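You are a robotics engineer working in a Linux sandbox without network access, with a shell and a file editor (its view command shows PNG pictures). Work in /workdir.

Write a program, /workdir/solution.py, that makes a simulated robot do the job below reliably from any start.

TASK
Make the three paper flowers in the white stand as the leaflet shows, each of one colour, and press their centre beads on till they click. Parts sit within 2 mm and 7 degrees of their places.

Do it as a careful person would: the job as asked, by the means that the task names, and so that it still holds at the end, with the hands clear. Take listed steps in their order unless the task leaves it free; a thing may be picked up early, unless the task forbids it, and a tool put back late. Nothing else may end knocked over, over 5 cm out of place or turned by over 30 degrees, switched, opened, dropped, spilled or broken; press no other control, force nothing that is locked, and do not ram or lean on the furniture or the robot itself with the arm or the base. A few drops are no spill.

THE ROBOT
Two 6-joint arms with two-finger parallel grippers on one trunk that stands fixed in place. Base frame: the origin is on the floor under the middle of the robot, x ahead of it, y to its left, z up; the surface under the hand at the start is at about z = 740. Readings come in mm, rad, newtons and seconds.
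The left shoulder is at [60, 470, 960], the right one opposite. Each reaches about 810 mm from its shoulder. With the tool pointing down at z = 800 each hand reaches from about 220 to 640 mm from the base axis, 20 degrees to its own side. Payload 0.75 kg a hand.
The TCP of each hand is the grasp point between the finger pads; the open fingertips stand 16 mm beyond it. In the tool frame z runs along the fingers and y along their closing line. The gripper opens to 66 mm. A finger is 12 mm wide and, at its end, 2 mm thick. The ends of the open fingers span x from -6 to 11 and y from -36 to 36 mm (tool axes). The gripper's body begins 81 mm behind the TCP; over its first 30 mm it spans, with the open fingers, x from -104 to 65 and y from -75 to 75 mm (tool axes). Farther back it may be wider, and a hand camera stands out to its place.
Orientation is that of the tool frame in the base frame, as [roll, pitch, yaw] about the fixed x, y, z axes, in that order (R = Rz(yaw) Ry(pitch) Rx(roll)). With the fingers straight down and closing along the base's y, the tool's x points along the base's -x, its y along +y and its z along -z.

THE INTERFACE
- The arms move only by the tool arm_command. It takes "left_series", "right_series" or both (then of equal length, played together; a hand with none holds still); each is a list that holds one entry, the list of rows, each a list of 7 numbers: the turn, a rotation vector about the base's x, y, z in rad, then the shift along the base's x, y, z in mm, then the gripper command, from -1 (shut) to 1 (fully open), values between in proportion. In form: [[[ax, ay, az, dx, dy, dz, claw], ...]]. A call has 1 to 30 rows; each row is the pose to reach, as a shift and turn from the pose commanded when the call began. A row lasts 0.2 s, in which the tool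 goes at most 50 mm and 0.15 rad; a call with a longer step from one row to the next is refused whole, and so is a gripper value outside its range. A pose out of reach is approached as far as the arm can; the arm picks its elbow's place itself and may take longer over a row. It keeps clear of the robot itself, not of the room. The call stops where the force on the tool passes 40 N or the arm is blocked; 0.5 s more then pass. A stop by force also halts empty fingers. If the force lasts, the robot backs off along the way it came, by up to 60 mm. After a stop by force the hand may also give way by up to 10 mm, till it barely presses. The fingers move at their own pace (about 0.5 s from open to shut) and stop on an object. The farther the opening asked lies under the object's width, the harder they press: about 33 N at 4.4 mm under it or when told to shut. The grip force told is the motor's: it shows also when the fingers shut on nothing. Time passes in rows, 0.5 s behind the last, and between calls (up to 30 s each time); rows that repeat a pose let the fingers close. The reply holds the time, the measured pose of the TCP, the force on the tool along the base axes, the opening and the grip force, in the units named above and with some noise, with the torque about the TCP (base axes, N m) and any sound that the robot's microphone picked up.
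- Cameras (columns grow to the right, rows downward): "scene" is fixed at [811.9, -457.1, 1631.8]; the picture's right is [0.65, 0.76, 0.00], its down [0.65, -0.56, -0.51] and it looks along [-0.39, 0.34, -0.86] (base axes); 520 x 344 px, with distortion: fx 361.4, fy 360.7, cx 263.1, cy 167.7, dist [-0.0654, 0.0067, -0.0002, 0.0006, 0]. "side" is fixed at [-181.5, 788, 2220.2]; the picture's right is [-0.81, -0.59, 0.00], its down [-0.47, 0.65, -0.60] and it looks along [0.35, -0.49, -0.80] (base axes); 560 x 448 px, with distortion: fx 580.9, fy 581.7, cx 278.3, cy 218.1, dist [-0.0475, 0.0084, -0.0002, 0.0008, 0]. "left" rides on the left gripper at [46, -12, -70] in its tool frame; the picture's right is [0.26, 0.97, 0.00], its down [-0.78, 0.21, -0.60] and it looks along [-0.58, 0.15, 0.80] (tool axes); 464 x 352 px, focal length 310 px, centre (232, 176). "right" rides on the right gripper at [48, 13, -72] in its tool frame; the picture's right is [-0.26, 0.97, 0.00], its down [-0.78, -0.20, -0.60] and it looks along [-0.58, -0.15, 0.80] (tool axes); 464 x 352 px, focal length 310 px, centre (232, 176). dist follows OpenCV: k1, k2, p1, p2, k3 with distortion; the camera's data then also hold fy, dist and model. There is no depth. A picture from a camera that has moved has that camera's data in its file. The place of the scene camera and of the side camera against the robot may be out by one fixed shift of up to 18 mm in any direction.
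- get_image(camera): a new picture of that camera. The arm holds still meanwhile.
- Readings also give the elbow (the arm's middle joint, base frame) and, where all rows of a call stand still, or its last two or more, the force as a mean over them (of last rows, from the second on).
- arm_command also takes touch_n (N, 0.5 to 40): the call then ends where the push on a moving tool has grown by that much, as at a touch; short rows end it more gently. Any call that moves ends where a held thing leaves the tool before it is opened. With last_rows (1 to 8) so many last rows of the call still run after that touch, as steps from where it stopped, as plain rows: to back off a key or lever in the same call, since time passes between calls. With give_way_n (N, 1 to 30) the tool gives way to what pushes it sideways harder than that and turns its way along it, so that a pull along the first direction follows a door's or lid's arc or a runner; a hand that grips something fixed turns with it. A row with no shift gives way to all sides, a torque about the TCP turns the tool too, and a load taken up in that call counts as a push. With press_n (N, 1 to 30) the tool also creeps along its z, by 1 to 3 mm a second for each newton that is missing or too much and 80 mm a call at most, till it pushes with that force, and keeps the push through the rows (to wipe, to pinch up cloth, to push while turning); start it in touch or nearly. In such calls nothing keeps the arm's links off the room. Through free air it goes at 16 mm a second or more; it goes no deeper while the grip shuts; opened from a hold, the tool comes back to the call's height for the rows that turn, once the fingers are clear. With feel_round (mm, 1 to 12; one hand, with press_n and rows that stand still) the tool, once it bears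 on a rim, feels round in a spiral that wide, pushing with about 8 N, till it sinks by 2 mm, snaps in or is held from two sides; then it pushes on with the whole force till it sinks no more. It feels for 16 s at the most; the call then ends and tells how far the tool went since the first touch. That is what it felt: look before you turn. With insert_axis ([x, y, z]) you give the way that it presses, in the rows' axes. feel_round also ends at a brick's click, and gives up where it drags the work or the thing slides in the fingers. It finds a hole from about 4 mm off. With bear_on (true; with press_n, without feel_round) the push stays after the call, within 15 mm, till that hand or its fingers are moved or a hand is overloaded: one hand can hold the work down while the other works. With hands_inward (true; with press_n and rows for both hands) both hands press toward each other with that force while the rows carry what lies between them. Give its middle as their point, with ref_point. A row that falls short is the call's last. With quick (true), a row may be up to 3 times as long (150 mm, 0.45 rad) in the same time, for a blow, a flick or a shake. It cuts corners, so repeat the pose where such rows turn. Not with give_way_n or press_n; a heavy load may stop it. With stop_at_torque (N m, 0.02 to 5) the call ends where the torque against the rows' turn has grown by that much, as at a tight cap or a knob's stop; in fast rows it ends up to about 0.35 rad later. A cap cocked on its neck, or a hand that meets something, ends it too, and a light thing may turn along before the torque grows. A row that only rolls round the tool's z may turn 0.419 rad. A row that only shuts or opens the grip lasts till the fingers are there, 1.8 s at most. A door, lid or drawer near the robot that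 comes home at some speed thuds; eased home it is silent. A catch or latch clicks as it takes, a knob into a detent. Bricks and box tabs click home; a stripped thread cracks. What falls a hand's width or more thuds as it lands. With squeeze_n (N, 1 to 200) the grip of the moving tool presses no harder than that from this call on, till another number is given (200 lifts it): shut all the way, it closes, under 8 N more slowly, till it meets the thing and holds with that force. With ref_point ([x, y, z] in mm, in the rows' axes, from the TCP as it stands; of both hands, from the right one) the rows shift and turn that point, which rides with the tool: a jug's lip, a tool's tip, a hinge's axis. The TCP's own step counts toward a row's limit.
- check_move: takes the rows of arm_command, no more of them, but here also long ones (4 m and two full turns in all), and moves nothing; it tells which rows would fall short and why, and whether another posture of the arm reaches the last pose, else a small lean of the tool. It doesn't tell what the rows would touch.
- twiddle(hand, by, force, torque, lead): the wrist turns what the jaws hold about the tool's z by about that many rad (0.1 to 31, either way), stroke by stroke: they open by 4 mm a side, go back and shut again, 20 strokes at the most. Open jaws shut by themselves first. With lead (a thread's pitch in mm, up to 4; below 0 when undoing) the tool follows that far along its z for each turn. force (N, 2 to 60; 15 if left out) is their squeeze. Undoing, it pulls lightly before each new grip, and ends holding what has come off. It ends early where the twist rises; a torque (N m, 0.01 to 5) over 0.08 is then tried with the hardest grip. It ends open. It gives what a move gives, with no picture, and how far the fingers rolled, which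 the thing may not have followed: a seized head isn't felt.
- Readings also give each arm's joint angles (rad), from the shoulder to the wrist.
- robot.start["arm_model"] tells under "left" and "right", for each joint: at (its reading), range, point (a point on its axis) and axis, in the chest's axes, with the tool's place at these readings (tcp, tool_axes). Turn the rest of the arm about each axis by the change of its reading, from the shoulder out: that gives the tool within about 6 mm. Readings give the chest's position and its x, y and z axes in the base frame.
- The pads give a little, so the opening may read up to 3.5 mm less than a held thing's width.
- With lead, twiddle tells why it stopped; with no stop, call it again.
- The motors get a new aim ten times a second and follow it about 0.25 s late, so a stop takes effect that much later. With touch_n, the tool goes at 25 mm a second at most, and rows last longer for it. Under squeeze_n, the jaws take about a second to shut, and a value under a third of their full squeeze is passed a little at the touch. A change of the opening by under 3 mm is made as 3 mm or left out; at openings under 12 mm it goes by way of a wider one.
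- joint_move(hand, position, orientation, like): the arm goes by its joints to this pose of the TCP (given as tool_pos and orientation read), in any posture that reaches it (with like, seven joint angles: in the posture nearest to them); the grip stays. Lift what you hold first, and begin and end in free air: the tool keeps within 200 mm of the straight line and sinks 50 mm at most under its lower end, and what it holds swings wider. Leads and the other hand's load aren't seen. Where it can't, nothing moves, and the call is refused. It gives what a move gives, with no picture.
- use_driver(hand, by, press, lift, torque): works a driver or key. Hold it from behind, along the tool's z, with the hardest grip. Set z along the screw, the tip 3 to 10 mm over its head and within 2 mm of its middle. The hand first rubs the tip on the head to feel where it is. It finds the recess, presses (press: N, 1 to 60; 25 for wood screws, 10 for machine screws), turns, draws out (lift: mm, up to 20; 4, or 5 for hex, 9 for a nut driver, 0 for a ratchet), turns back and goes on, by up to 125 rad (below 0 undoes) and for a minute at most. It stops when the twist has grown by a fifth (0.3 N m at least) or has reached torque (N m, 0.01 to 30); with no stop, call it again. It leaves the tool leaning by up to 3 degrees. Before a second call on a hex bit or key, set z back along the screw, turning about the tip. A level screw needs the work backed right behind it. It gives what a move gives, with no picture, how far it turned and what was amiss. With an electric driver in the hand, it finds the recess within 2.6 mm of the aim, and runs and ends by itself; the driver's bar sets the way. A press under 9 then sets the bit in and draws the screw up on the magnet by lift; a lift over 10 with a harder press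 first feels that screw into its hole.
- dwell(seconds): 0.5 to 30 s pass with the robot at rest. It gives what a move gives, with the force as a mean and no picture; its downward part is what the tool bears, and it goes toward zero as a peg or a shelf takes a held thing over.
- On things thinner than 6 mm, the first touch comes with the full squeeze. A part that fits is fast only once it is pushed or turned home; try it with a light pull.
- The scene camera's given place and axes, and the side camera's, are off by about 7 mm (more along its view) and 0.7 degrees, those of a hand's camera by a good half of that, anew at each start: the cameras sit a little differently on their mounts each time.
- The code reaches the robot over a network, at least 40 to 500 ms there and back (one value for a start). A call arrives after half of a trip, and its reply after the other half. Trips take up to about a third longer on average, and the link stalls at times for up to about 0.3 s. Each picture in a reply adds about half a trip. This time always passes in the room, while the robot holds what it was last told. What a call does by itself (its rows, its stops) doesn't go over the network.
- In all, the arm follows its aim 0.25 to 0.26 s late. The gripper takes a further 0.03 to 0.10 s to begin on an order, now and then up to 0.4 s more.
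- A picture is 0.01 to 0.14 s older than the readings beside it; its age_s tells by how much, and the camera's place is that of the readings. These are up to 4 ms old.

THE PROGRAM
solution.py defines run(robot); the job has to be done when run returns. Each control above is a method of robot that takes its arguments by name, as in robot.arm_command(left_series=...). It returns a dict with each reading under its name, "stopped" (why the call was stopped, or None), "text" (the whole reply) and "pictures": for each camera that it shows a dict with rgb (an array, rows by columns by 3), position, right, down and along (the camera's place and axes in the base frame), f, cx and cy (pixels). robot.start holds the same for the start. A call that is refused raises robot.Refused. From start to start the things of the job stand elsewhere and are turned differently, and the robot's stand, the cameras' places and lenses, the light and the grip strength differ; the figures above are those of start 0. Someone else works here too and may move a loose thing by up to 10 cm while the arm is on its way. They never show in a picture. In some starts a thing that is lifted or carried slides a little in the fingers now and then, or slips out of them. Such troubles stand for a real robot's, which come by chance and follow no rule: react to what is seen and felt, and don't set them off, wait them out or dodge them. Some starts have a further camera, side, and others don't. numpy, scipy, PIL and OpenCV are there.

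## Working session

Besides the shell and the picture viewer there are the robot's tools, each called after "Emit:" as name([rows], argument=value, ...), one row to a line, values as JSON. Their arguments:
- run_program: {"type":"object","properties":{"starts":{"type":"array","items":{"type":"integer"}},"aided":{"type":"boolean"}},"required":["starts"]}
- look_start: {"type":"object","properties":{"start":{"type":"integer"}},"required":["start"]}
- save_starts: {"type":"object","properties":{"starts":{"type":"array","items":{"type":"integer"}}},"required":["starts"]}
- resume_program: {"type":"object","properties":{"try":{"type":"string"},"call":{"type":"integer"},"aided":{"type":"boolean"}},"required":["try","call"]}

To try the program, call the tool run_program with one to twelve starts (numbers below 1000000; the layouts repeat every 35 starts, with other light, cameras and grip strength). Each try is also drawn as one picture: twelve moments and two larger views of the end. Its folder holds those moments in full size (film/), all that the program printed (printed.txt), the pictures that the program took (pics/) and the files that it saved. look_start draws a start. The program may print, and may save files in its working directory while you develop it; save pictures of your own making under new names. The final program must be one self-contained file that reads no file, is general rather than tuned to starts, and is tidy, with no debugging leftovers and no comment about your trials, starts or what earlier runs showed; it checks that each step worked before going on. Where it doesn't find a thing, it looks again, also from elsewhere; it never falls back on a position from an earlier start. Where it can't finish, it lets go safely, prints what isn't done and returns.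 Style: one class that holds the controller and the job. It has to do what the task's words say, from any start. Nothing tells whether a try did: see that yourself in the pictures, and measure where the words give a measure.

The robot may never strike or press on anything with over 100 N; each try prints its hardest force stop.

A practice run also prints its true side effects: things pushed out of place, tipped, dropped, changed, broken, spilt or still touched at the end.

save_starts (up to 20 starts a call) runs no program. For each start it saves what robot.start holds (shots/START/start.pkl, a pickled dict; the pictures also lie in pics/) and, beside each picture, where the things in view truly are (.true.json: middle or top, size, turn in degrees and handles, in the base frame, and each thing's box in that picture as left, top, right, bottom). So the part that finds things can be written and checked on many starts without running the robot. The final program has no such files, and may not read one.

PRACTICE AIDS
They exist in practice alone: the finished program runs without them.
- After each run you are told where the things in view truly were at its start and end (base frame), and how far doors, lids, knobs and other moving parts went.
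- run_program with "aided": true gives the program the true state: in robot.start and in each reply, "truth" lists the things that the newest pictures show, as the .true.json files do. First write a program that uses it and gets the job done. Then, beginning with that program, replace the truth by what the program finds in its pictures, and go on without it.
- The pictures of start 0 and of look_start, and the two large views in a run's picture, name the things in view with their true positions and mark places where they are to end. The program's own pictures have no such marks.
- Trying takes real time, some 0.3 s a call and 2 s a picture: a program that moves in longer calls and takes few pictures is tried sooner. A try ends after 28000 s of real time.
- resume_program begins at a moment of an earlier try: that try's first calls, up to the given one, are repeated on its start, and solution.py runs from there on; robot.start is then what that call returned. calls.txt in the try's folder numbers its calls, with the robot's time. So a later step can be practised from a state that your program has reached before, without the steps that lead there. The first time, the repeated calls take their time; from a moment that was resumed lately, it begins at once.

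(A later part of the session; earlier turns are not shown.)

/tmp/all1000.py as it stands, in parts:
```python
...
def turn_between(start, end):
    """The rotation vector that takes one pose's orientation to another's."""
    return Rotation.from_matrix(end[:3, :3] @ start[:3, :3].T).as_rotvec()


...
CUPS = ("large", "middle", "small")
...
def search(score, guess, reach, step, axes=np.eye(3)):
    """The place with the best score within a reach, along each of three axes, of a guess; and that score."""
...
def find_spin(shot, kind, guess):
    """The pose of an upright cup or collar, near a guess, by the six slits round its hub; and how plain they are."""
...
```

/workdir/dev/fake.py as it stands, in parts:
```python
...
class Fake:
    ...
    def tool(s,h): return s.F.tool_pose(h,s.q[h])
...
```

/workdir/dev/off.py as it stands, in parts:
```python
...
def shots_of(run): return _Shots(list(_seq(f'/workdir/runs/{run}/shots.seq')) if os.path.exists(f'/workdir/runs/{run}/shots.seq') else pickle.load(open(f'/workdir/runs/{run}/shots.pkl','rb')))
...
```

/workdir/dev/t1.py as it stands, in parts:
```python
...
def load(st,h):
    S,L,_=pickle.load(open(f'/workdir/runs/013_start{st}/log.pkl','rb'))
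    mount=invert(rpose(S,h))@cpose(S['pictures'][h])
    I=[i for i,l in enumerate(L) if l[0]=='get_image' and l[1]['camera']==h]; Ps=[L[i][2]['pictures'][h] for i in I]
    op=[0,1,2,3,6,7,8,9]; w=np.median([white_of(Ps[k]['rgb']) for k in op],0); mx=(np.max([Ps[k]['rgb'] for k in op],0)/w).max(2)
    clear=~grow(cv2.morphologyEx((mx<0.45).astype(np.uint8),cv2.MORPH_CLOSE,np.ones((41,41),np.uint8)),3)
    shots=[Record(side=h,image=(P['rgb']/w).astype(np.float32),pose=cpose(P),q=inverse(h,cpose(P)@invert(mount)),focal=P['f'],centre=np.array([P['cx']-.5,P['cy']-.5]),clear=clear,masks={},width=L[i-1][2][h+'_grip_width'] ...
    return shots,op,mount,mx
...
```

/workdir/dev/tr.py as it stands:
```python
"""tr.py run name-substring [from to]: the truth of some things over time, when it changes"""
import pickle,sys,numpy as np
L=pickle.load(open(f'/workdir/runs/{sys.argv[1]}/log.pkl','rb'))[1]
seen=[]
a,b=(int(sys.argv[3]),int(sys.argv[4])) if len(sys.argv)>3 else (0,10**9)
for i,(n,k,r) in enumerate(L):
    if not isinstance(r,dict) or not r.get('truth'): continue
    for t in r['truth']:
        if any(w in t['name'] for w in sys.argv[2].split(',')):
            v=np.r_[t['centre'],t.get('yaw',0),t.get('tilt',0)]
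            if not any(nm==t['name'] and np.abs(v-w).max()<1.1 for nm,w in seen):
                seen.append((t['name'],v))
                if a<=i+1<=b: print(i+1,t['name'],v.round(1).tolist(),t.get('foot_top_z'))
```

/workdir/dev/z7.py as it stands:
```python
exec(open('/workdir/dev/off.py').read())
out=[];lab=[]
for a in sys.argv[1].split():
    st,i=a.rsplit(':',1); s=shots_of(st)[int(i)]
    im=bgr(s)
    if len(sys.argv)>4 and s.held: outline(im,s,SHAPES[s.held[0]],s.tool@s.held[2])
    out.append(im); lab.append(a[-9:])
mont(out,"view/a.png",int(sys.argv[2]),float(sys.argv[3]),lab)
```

```bash
cd /workdir; sed -n 196,262p src/b_shapes.py; sed -n 530,549p runs/033_start94/trace.txt | cut -c1-170;  python3 dev/tr.py 033_start94 small 575 630; python3 dev/z7.py "033_start94:131 033_start94:132 033_start94:133 033_start94:134 033_start94:135 033_start94:136 033_start94:137 033_start94:138 033_start94:139" 3 0.9 o
```

```text
    return np.r_[corners, corners * [1, -1, 1]]


def pinch_point(tilt, depth):
    """The middle of the fingers' faces at a height above their lowest corner, in the frame of the tilted tool."""
    outline = np.array([[-18.9, 0, -34], [-1.4, 0, TIP], [8.7, 0, TIP], [18.7, 0, -34], [-18.9, 0, -34]])
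    heights = outline @ leaning(0, tilt)[2]
    heights -= heights.min() + depth
    return np.mean([a + (b - a) * ha / (ha - hb)
                    for a, b, ha, hb in zip(outline, outline[1:], heights, heights[1:]) if ha * hb < 0], 0)


def pinches(places, spins, tilts, depths, lie=np.eye(4)):
    """Tool poses in the frame of a part that lies a certain way, each with a cost.

    Places (x and z), spins and tilts (degrees), and depths (of the fingertips under the place) map to costs.
    """
    return [(invert(lie) @ frame([x, 0, z], leaning(np.radians(spin), np.radians(tilt)))
             @ frame(-pinch_point(np.radians(tilt), depth)), places[x, z] + spins[spin] + tilts[tilt] + depths[depth])
            for x, z in places for spin in spins for tilt in tilts for depth in depths]


def petal_pinches(height, spins, depths):
    """Grasps across a cup or collar: the usual ones, and some with the very fingertips for a part that leans."""
    tilts = {30: 0, 23: 0.15, 34: 0.1, 38: 0.25, 15: 0.6, 43: 0.6, 50: 1.2, 5: 1.5, 60: 2.5, -10: 3, -36: 2, -45: 2}
    return pinches({(0, height): 0}, spins, tilts, depths) + [
        (frame(height * UP, leaning(np.radians(spin), np.radians(tilt))) @ frame([-3.6, 0, -11.5]), spins[spin] + 2 + abs(tilt - 40) / 30)
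        for spin in spins for tilt in (-100, -80, -60, -40, -25, 45, 55, 65, 75, 85, 95, 110)]


def grasp_table(width, gape, squeeze, turns, upright, fallen=()):
    """The ways to hold a part, which looks the same so many times in a full turn."""
    poses, costs = map(np.array, zip(*upright, *fallen))
    return Record(width=width, gape=gape, squeeze=squeeze, poses=poses, costs=costs,
                  fallen=np.arange(len(costs)) >= len(upright),
                  symmetry=frame(axes=rotation(2, np.arange(turns) * 2 * np.pi / turns)))


UPTURNED = frame(axes=rotation(0, np.pi))
ON_SIDE = frame(axes=rotation(1, np.pi / 2))
SIDE_TILTS = {-50: 0.3, -42: 0.1, -33: 0, -22: 0, 0: 0, 20: 0, 32: 0, 42: 0.1, 50: 0.4}
FLIP_TILTS = {50: 0, 43: 0.3, 36: 0.8, -46: 1}
GRASPS = {
    "card": grasp_table(54, OPEN, 6, 2, pinches(
        {(x, 1.5): (x / 40) ** 2 for x in (0, 25, -25, 50, -50, 75, -75)}, {0: 0},
        {20: 0, 10: 0.1, 30: 0.1, 0: 0.4, 38: 0.5, 45: 1.2, -15: 1, -30: 1.5, -42: 2}, {5.6: 0, 1.0: 4})),
    "stem": grasp_table(7, 36, 8, 24, pinches({(0, 79): 0}, {0: 0}, {55: 0, 48: 0.3, 62: 0.4}, {6.4: 0}),
                        pinches({(78, 0): 0}, {0: 0, 180: 0}, SIDE_TILTS, {5.5: 0}, ON_SIDE)),
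    "bead": grasp_table(15, 30, 15, 24,
                        pinches({(0, 11): 0}, {0: 0}, {30: 0, 22: 0.2, 38: 0.2, 12: 0.7, 45: 0.8, 53: 2.0}, {5.3: 0}),
                        pinches({(8, 0): 0, (10, 0): 0.4}, {0: 0, 180: 0}, SIDE_TILTS, {6: 0}, ON_SIDE)
                        + pinches({(9.2, 0): 2}, {90: 0, 270: 0}, {-25: 0, 0: 0, 25: 0, 40: 0.2}, {6: 0}, ON_SIDE)),
    "collar": grasp_table(54, OPEN, 5, 6, petal_pinches(7.3, {30: 0}, {6.7: 0, 4.5: 2})
                          + pinches({(-12, 7.3): 3}, {0: 0}, {30: 0, 20: 0.2, 36: 0.1, 41: 0.3, 50: 1.2}, {6.7: 0})
                          + pinches({(12, 7.3): 3}, {0: 0}, {-35: 1, -41: 1, -47: 1}, {6.7: 0}),
                          pinches({(0, -2): 0}, dict.fromkeys((0, 20, 40), 0), FLIP_TILTS, {3: 0}, UPTURNED)),
    **{kind: grasp_table(2 * SHAPES[kind].radius, min(2 * SHAPES[kind].radius + 14, OPEN), 5, 6,
                         petal_pinches(SHAPES[kind].height - 1, {30: 0, 0: 0.3, 15: 1, 45: 1}, {9: 0, 6: 1}),
                         pinches({(0, -SHAPES[kind].height + 3): 0}, {30: 0, 0: 0.3}, FLIP_TILTS, {2.6: 0}, UPTURNED))
       for kind in CUPS},
}
# By how much the fingers open round a part that is on its pin, where the cup under it leaves them little room.
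PLAY = {"collar": 12, "large": 10, "middle": 5, "small": 5, "bead": 4.5}
# Grasps for turning a part there.
TWISTS = {kind: grasp_table(GRASPS[kind].width, GRASPS[kind].width + PLAY[kind], GRASPS[kind].squeeze, 6,
                            pinches({(0, height): 0}, {30: 0}, {30: 0, 20: 0.2, 38: 0.2, 5: 0.6, 46: 0.6}, {depth: 0}))
          for kind, height, depth in (("collar", 7.3, 6), ("large", 12, 6), ("middle", 12, 3.5), ("small", 11, 3.5))}
   pic 130 call 572 left close_views
pin score 1.0
lean yellow [ 0.5 -0.2  0. ]
petals middle yellow spin -0.4 plain 0.83 True
== call 572 t 1075 small pink
plan small left cost 4.1 take 2.5 grasp 49 direct
travel left 930 2.0 289
   pic 131 call 574 left pick
check small [701.8, 259.0, 740.0] tilt 0.0 az 0 yaw 15.6 -> [702.4, 259.0, 740.0] tilt 0.0 az 0 yaw 15.0 0.01
shut small left 30.0 miss [ 0.2 -1.2  0.3] [694.8, 263.4, 761.7] tilt 30.0 az -30 yaw -30.0
   pic 132 call 583 left pick
load small moved [-0.2  0.   2.9] turn [-0.2 -0.5  0.6] miss 0.016 shown 0.91 30.0
== call 583 t 1099 small pink
travel left 930 1.8 603
   pic 133 call 587 left peek
load small moved [-0.  0.  0.] turn [-0.   0.   0.1] miss 0.049 shown 0.87 30.0
pin score 1.0
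sight [0.7 0.5 0. ]
depth 4.7
  lowered 7 [ 0.7 -0.8 -1.8]
582 small petal cup [694.0, 257.0, 777.0, 76.0, 1.0] [771.0, 783.0]
584 small petal cup [636.0, 149.0, 932.0, -71.0, 54.0] [912.0, 953.0]
585 small petal cup [556.0, 36.0, 947.0, 132.0, 25.0] [932.0, 961.0]
586 small petal cup [527.0, 2.0, 922.0, 85.0, 0.0] [916.0, 928.0]
588 small petal cup [564.0, 40.0, 889.0, 106.0, 0.0] [883.0, 895.0]
589 small petal cup [561.0, 37.0, 885.0, 106.0, 0.0] [879.0, 891.0]
592 small petal cup [562.0, 36.0, 883.0, 105.0, 0.0] [877.0, 889.0]
593 small petal cup [561.0, 37.0, 880.0, 105.0, 0.0] [874.0, 886.0]
594 small petal cup [560.0, 37.0, 878.0, 105.0, 0.0] [872.0, 884.0]
600 small petal cup [559.0, 37.0, 874.0, 105.0, 0.0] [868.0, 880.0]
602 small petal cup [561.0, 37.0, 875.0, 105.0, 1.0] [869.0, 881.0]
606 small petal cup [561.0, 37.0, 867.0, 105.0, 0.0] [861.0, 873.0]
617 small petal cup [562.0, 36.0, 867.0, 105.0, 3.0] [860.0, 874.0]
620 small petal cup [561.0, 37.0, 867.0, 108.0, 0.0] [860.0, 873.0]
621 small petal cup [563.0, 38.0, 867.0, 108.0, 1.0] [861.0, 873.0]
```

View /workdir/view/a.png

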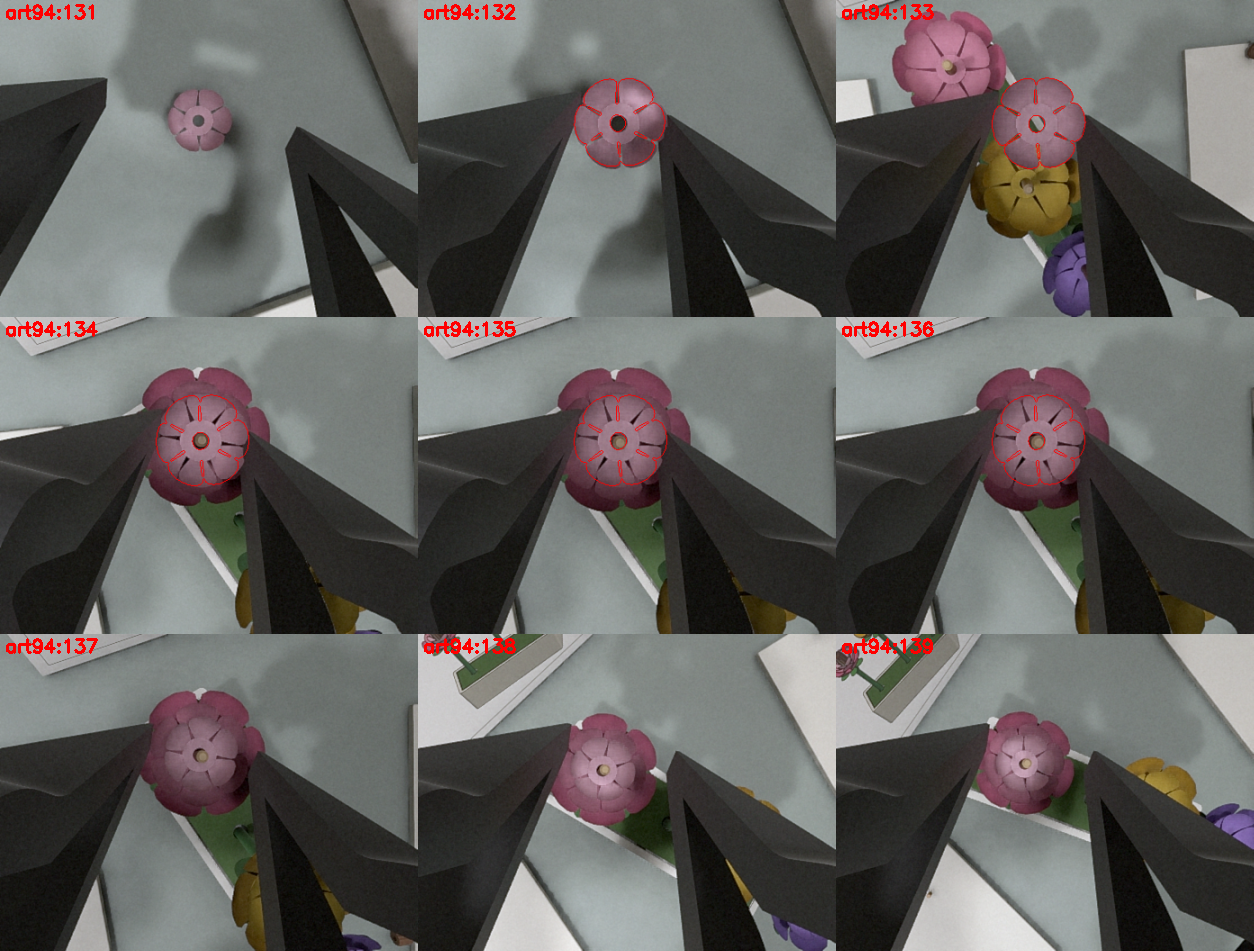

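```bash
cd /workdir; sed -n 336,433p src/c2_find.py; sed -n 272,300p src/b_shapes.py; cat runs/033_start94/printed.txt | cut -c1-300 | tail -8
```

```text
    return place if bore is None else bore


def find_pin(shot, guess, reach):
    """The middle of a pin's top within reach of a guess, at the guess's height, or None."""
    far = ring(1, 0, count=32) @ unit((guess - shot.pose[:3, 3]) * [1, 1, 0])

    def wooden_end(places):
        tops = [logs_at(shot, places + ring(radius, 0, count=12)) for radius in (0.8, 1.7)]
        glare = np.clip(tops[0].min(-1) / 0.1 + 0.5, 0, 1)
        inside = np.maximum(woodenness(tops[0]), glare).mean(1) * woodenness(tops[1]).mean(1)
        rim = places + ring(3.6, -1, count=32)
        around = logs_at(shot, rim)
        beyond = np.maximum(woodenness(around) * np.clip((around[..., 0] - around[..., 1]) / 0.07, 0, 1), ~in_clear(shot, rim))
        return np.sqrt(inside) - 0.7 * beyond[:, far > 0.75].mean(1) - 0.5 * beyond[:, far > -0.3].mean(1)

    def edge(places):
        inner, outer = (logs_at(shot, places + ring(radius, -0.8, count=32)) for radius in (2.1, 2.9))
        return np.tanh(length(outer - inner) / 0.35) @ np.clip(1.5 + 3 * far, 0.1, 1)

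    place, score = search(wooden_end, guess, (reach, reach, 0), 0.4)
    print('pin score', score.round(2))  # DEBUG
    return search(edge, place, (0.75, 0.75, 0), 0.25)[0] if score > 0.55 else None


def find_pin_under(shot, pose, hub, guess):
    """The likeliest place of a pin's top, near a guess and at its height, by what the hole of a part over it shows."""
    eye, steps = shot.pose[:3, 3], np.arange(-2.4, 2.5, 0.3)
    grid, seen_from = box_corners(steps, steps, [0]), apply(invert(pose), eye)
    upper = grid + (seen_from - grid) * hub / seen_from[2]
    spots = apply(pose, grid[np.maximum(length(grid), length(upper[:, :2])) < 2.45])
    if len(spots) < 40:
        return guess
    logs = logs_at(shot, spots[None])[0]
    tints = logs[:, ::2] - logs[:, 1:2]
    evidence = woodenness(logs) - np.clip((length(tints - [0.15, -0.27]) - 0.2) / 0.12, 0, 1)
    slants = (spots - eye)[:, :2] / (eye - spots)[:, 2:]
    shifts = box_corners(*[np.arange(-5, 5.1, 0.2)] * 2, [0])
    offsets = (guess + shifts)[:, None, :2] - spots[:, :2] - slants * (spots[:, 2:] - guess[2] + 0.7)
    depths = np.clip((offsets * slants).sum(-1) / (length(slants) ** 2 + 1e-6), 0, 10)
    top, side = (np.clip(5.5 - 2 * length(gaps), 0, 1) for gaps in (offsets, offsets - depths[..., None] * slants))
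    likelihood = 0.1 * (0.4 * top + 0.6 * side) @ evidence - length(shifts) ** 2 / 4
    weights = np.exp(likelihood - likelihood.max())
    print('through', len(spots), evidence.mean().round(2), (weights @ shifts / weights.sum()).round(1))  # DEBUG
    return guess + weights @ shifts / weights.sum() if (evidence > 0.5).mean() > 0.06 else guess


def find_spin(shot, kind, guess):
    """The pose of an upright cup or collar, near a guess, by the six slits round its hub; and how plain they are."""
    shape, angles = SHAPES[kind], np.radians(np.arange(360))
    radii = np.linspace(7.8, 6.5 + 0.42 * (shape.radius - 6.5), 5)[:, None]
    disc = np.dstack([radii * np.cos(angles), radii * np.sin(angles), np.interp(radii, *shape.profile) + 0 * angles])
    width = np.round(np.degrees(1.7 / radii[:, 0])).astype(int)
    best = 0.0, guess
    for shift in box_corners(*[np.linspace(-1.8, 1.8, 7)] * 2, [0]):
        points = apply(shifted(guess, shift), disc)
        logs, odd = logs_at(shot, points), 0.0
        for row, apart, clear in zip(logs, width, in_clear(shot, points)):
            before, after = (row - np.roll(row, sign * apart, 0) for sign in (1, -1))
            odd = odd + np.tanh(np.sqrt(np.maximum((before * after).sum(1), 0)) / 0.5) * clear / len(radii)
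        comb = np.sort(odd.reshape(6, 60), 0)[1:].mean(0)
        crest = np.maximum(comb - 0.6 * comb.max(), 0)
        if comb.max() - np.median(comb) > best[0]:
            spin = np.angle(-crest @ np.exp(6j * angles[:60])) / 6
            best = comb.max() - np.median(comb), shifted(guess, shift) @ frame(axes=rotation(2, spin))
    return best[::-1]


def has_colour(shot, kind, colour, pose):
    """Whether a part's petals at a pose show their own colour at least as much as the green of a collar."""
    shape = SHAPES[kind]
    points = apply(pose, ring(0.62 * shape.radius, np.interp(0.62 * shape.radius, *shape.profile), count=6))
    pixels = project(shot, points[in_clear(shot, points) > 0])
    return sample(colour_mask(shot, colour), pixels).sum() >= sample(colour_mask(shot, "green"), pixels).sum()


def find_petals(shot, kind, colour, seat):
    """The pose of the uppermost part on a pin, near its seat; None unless it is of that kind.

    One that is turned as the part under it would be has to show its rim too.
    """
    shape, (pose, plainness) = SHAPES[kind], find_spin(shot, kind, seat)
    ways = rotation(2, np.add.outer(np.arange(6) * SIXTH, [-0.12, 0, 0.12]).ravel())[..., 0]
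    points = apply(pose, np.multiply.outer(shape.radius + np.arange(-2.4, 2.5, 0.4), ways) + shape.height * UP)
    logs, clear = logs_at(shot, points), in_clear(shot, points).all(0)
    rim = (clear.sum() > 3 and np.median(length(logs[3:] - logs[:-3]).max(0)[clear]) > 0.21
           and sample(colour_mask(shot, colour), project(shot, points[0, clear])).mean() > 0.5)
    print('petals', kind, colour, 'spin %.1f' % np.degrees(turn_between(seat, pose)[2]), 'plain %.2f' % plainness, rim)  # DEBUG
    return pose if plainness > 0.36 and has_colour(shot, kind, colour, pose) and (rim or abs(turn_between(seat, pose)[2]) < 0.2) else None


def find_bloom(shot, colour, seat):
    """The pose of a flower's large cup, near its seat, by the flower's outline; or None."""
    view = without(shot, apply(seat, rings((8.5, 9), (8.5, 28))))
    pose, miss = fit(SHAPES["large"], [colour], seat, [view], (4, 12, 0.03, 0.2), (5, 2.5, 0, 0))
    print('bloom', colour, (pose - seat)[:3, 3].round(1), 'spin %.1f' % np.degrees(turn_between(seat, pose)[2]), 'miss %.2f' % miss)  # DEBUG
    return pose if miss < 0.25 else None

# How deep a stem is led into its hole, and how far over the table a part is let go.
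ENTRY = 14.0
DROP = 1.5
# How far a part is pushed at a time to get it free.
SHOVE = 45.0
# The cost of one more grasp, and of a grasp with little room to spare.
RELAY = 5.0
SQUEEZE_IN = 4.0
TRIES_PER_GRASP = 3
# The mishaps that a step may have.
PATIENCE = 16
# By how much petals may be turned, and a flower's head be off its place, before that is put right.
ASKEW = 0.07
ASLANT = 3.0
# How far over its seat a bead lies before it clicks.
UNCLICKED = 1.3
# The opening with which upright fingertips straddle a bead's dome.
STRADDLE = 7.5
# The force with which the fingertips bear on a thing to draw it along, in N.
NUDGE = 2.0
# The share of a part's outline that may disagree with a close picture.
FAIR_MISS = {"card": 0.15, "stem": 0.3, "bead": 0.25, "collar": 0.18, **dict.fromkeys(CUPS, 0.15)}


def has_fallen(kind, pose):
    """Whether a stem or bead lies on its side, or another part upside down."""
    return pose[2, 2] < (0.5 if kind in ROUND else -0.6)


Trouble: neither hand gets to the spot.
Trouble: neither hand gets to the spot.
Trouble: neither hand gets to the spot.
calls 894 pics 199 clock 1665.2 real s 3178 cpu 112 MB 401
Not done: the small cup of the pink flower.
```

```bash
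cd /workdir; for s in 64 65 66 67 69 72 83; do echo "-- $s $(tail -1 runs/033_start$s/trace.txt)"; grep -h "^Trouble\|^A \|^take hold\|^shove" runs/033_start$s/trace.txt | cut -c1-100 | sed 's/Trouble: //; s/stopped (stopped in row//' | tr '\n' ';'; echo; done; python3 - <<'E'
import pickle,glob,numpy as np,collections
D=collections.defaultdict(list)
for run in sorted(glob.glob('/workdir/runs/033_*')):
    L=[x for x in pickle.load(open(run+'/log.pkl','rb'))[1] if x[0]!='get_image']
    for i,(n,k,r) in enumerate(L[:-1]):
        if n=='arm_command' and k.get('squeeze_n')==5 and isinstance(r,dict):
            s='left' if 'left_series' in k else 'right'; ask=round((k[s+'_series'][0][-1][6]+1)*33,1)
            if r[s+'_tool_pos'][2]>850: D[ask].append((round(r[s+'_grip_width']-ask,1),round(L[i+1][2][s+'_grip_width']-ask,1),r[s+'_grasp_force']))
for a,v in sorted(D.items()):
    v=np.array(v); print(a,len(v),np.sort(v[:,0])[:6],np.sort(v[:,1])[:6],v[:,0].max(),np.sort(v[:,2])[-3:])
E
```

```text
-- 64 calls 787 pics 175 clock 1697.1 real s 3197 cpu 114 MB 386
the collar sits badly in the fingers.;the right arm  8 (right hand): the held thing left the tool; the com;
-- 65 calls 818 pics 176 clock 1367.7 real s 2802 cpu 105 MB 369
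the right arm  16 (right hand): the held thing left the tool; the co;A bead has left the hand.;
-- 66 calls 872 pics 190 clock 1811.0 real s 3608 cpu 130 MB 405
the middle cup isn't where it was.;the fingers don't get round the small cup.;the bead doesn't find the pin.;the bead missed the pin.;
-- 67 calls 1023 pics 245 clock 1728.9 real s 3395 cpu 138 MB 372
the stem missed its hole.;the fingers missed the collar.;the large cup isn't where it was.;the middle cup isn't where it was.;the fingers missed the middle cup.;the bead missed the pin.;the right arm  5 (right hand): the held thing left the tool; the com;
-- 69 calls 953 pics 203 clock 2005.6 real s 3765 cpu 137 MB 379
the collar missed the pin.;the collar isn't on the pin.;the collar missed the pin.;the collar isn't where it was.;the fingers don't get round the collar.;the fingers don't get round the middle cup.;
-- 72 calls 905 pics 200 clock 1586.2 real s 3248 cpu 125 MB 400
the stem missed its hole.;the collar missed the pin.;the small cup sits badly in the fingers.;the right arm  4 (right hand): the held thing left the tool; the com;
-- 83 calls 990 pics 204 clock 2029.4 real s 3757 cpu 223 MB 394
the fingers don't get round the middle cup.;the fingers don't get round the middle cup.;the fingers don't get round the large cup.;the bead missed the pin.;the fingers don't get round the bead.;
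0.0 10 [ 0.  30.4 30.5 46.7 46.7 46.7] [ 3.6 30.4 46.7 46.7 46.7 53.6] 53.8 [ 6.6  7.2 12.7]
19.0 7 [-0.4 -0.4 -0.3 -0.2 -0.1  0. ] [-0.4 -0.4 -0.3 -0.2 -0.1  0. ] 0.3 [0.1 0.1 0.2]
19.5 26 [-0.1 -0.1  0.   0.   0.   0. ] [-0.1 -0.1  0.   0.   0.   0. ] 0.3 [0.1 0.2 0.2]
36.0 61 [-2.8 -1.2 -1.2 -1.1 -1.1 -1. ] [-2.8 -1.2 -1.2 -1.1 -1.1 -1. ] 1.8 [0.2 0.2 0.3]
45.0 26 [-0.5 -0.5 -0.5 -0.5 -0.5 -0.5] [-0.5 -0.5 -0.5 -0.5 -0.5 -0.5] 0.6 [0.1 0.1 0.2]
48.0 30 [-0.7 -0.6 -0.5 -0.5 -0.3 -0.3] [-0.6 -0.5 -0.5 -0.4 -0.3 -0.3] 0.4 [0.2 0.2 0.2]
66.0 62 [-0.6 -0.6 -0.5 -0.5 -0.5 -0.5] [-0.6 -0.6 -0.5 -0.5 -0.5 -0.5] 0.1 [0.1 0.2 0.2]
```

```bash
cd /workdir; grep -c "^take hold" runs/0{29,30,31,32,33}_*/trace.txt | grep -v ":0" | tr '\n' ' '; echo; grep -h "^petals" runs/0{30,31,33}_*/trace.txt | awk '$7>0.4{s=$5<0?-$5:$5; k=$2; n[k]++; if(s>2)a[k]++; if(s>3)b[k]++; if(s>4)c[k]++} END{for(k in n) print k,n[k],a[k],b[k],c[k]}'; cat > dev/x4.py <<'E'
exec(open('/workdir/dev/off.py').read())
import builtins,re
rows=[]
for run in sorted(glob.glob('/workdir/runs/033_*')+glob.glob('/workdir/runs/031_*')):
    name=run.split('/')[-1]; S=shots_of(name); T=open(run+'/trace.txt').read().split('\n')
    for i,x in enumerate(S.S):
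        if x.by=='pin_shows' and x.held:
            s=S[i]; P=s.tool@s.held[2]; pose,pl=find_spin(s,s.held[0],P)
            k=next(j for j,l in enumerate(T) if l.startswith('   pic %d '%i)); nxt=next((l for l in T[k:k+12] if l.startswith('petals')),None)
            m=nxt and re.search(r'spin (\S+) plain (\S+)',nxt)
            rows.append((name,i,s.held[0],np.degrees(turn_between(P,pose)[2]),pl,float(m[1]) if m else np.nan,float(m[2]) if m else np.nan))
for kind in ('collar',*CUPS):
    R=[r for r in rows if r[2]==kind]; A=np.array([r[3:] for r in R])
    print(kind,len(R),'plain pct',np.percentile(A[:,1],[2,10,50]),'spin pct',np.percentile(np.abs(A[:,0]),[50,90,97]))
    for r in R:
        if abs(r[3])>2.5 or abs(r[5])>3: print('  ',r[0],r[1],np.round(r[3:],2))
E
python3 dev/x4.py
```

```text
runs/030_start36/trace.txt:2 runs/030_start38/trace.txt:2 runs/030_start39/trace.txt:2 runs/031_start41/trace.txt:29 runs/031_start42/trace.txt:3 runs/031_start44/trace.txt:9 runs/031_start46/trace.txt:7 runs/031_start47/trace.txt:9 runs/031_start48/trace.txt:7 runs/031_start49/trace.txt:3 runs/031_start50/trace.txt:3 runs/031_start51/trace.txt:1 runs/033_start94/trace.txt:1 
small 90 28 28 27
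large 75   
middle 75 8 8 7
collar 76   Traceback (most recent call last):
  File "/workdir/dev/x4.py", line 5, in <module>
    name=run.split('/')[-1]; S=shots_of(name); T=open(run+'/trace.txt').read().split('\n')
                               ~~~~~~~~^^^^^^
  File "<string>", line 21, in shots_of
FileNotFoundError: [Errno 2] No such file or directory: '/workdir/runs/031_start44/shots.pkl'
```

```bash
cd /workdir; sed -i "s#+glob.glob('/workdir/runs/031_\*')##" dev/x4.py; python3 dev/x4.py; ls runs/031_start44; df -h . | tail -1; grep -h -B4 -A8 "^take hold" runs/031_start4[29]/trace.txt runs/031_start5[01]/trace.txt | grep "^petals\|^take\|^Trouble" | cut -c1-110
```

```text
collar 31 plain pct [0.52 0.61 0.73] spin pct [0.09 0.3  0.88]
   033_start69 69 [4.95 0.4   nan  nan]
large 30 plain pct [0.83 0.84 0.87] spin pct [0.07 0.17 0.28]
middle 30 plain pct [0.8  0.8  0.84] spin pct [0.09 0.24 0.3 ]
small 30 plain pct [0.74 0.76 0.81] spin pct [0.07 0.44 3.77]
   033_start94 136 [20.21  0.79 20.    0.78]
calls.txt
film
film.png
pics
printed.txt
solution.py
trace.txt
/dev/vda        252G   25G   57G  31% /
take hold bead right [ 0.7 -0.2 -0.2] 13.9
take hold bead right [-0.   0.6  0. ] 13.9
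take hold bead right [-0.2 -0.2 -0.5] 13.9
take hold bead right [-0.6  0.4  0.9] 14.1
take hold bead left [-0.7 -0.3 -1. ] 14.1
take hold bead left [-0.1 -0.5 -1.1] 14.1
take hold bead right [2.  0.7 2.3] 13.2
take hold bead right [ 0.6  0.1 -0.3] 14.0
take hold bead right [0.2 0.8 1. ] 14.0
take hold bead left [-0.9 -0.5 -0. ] 14.0
```

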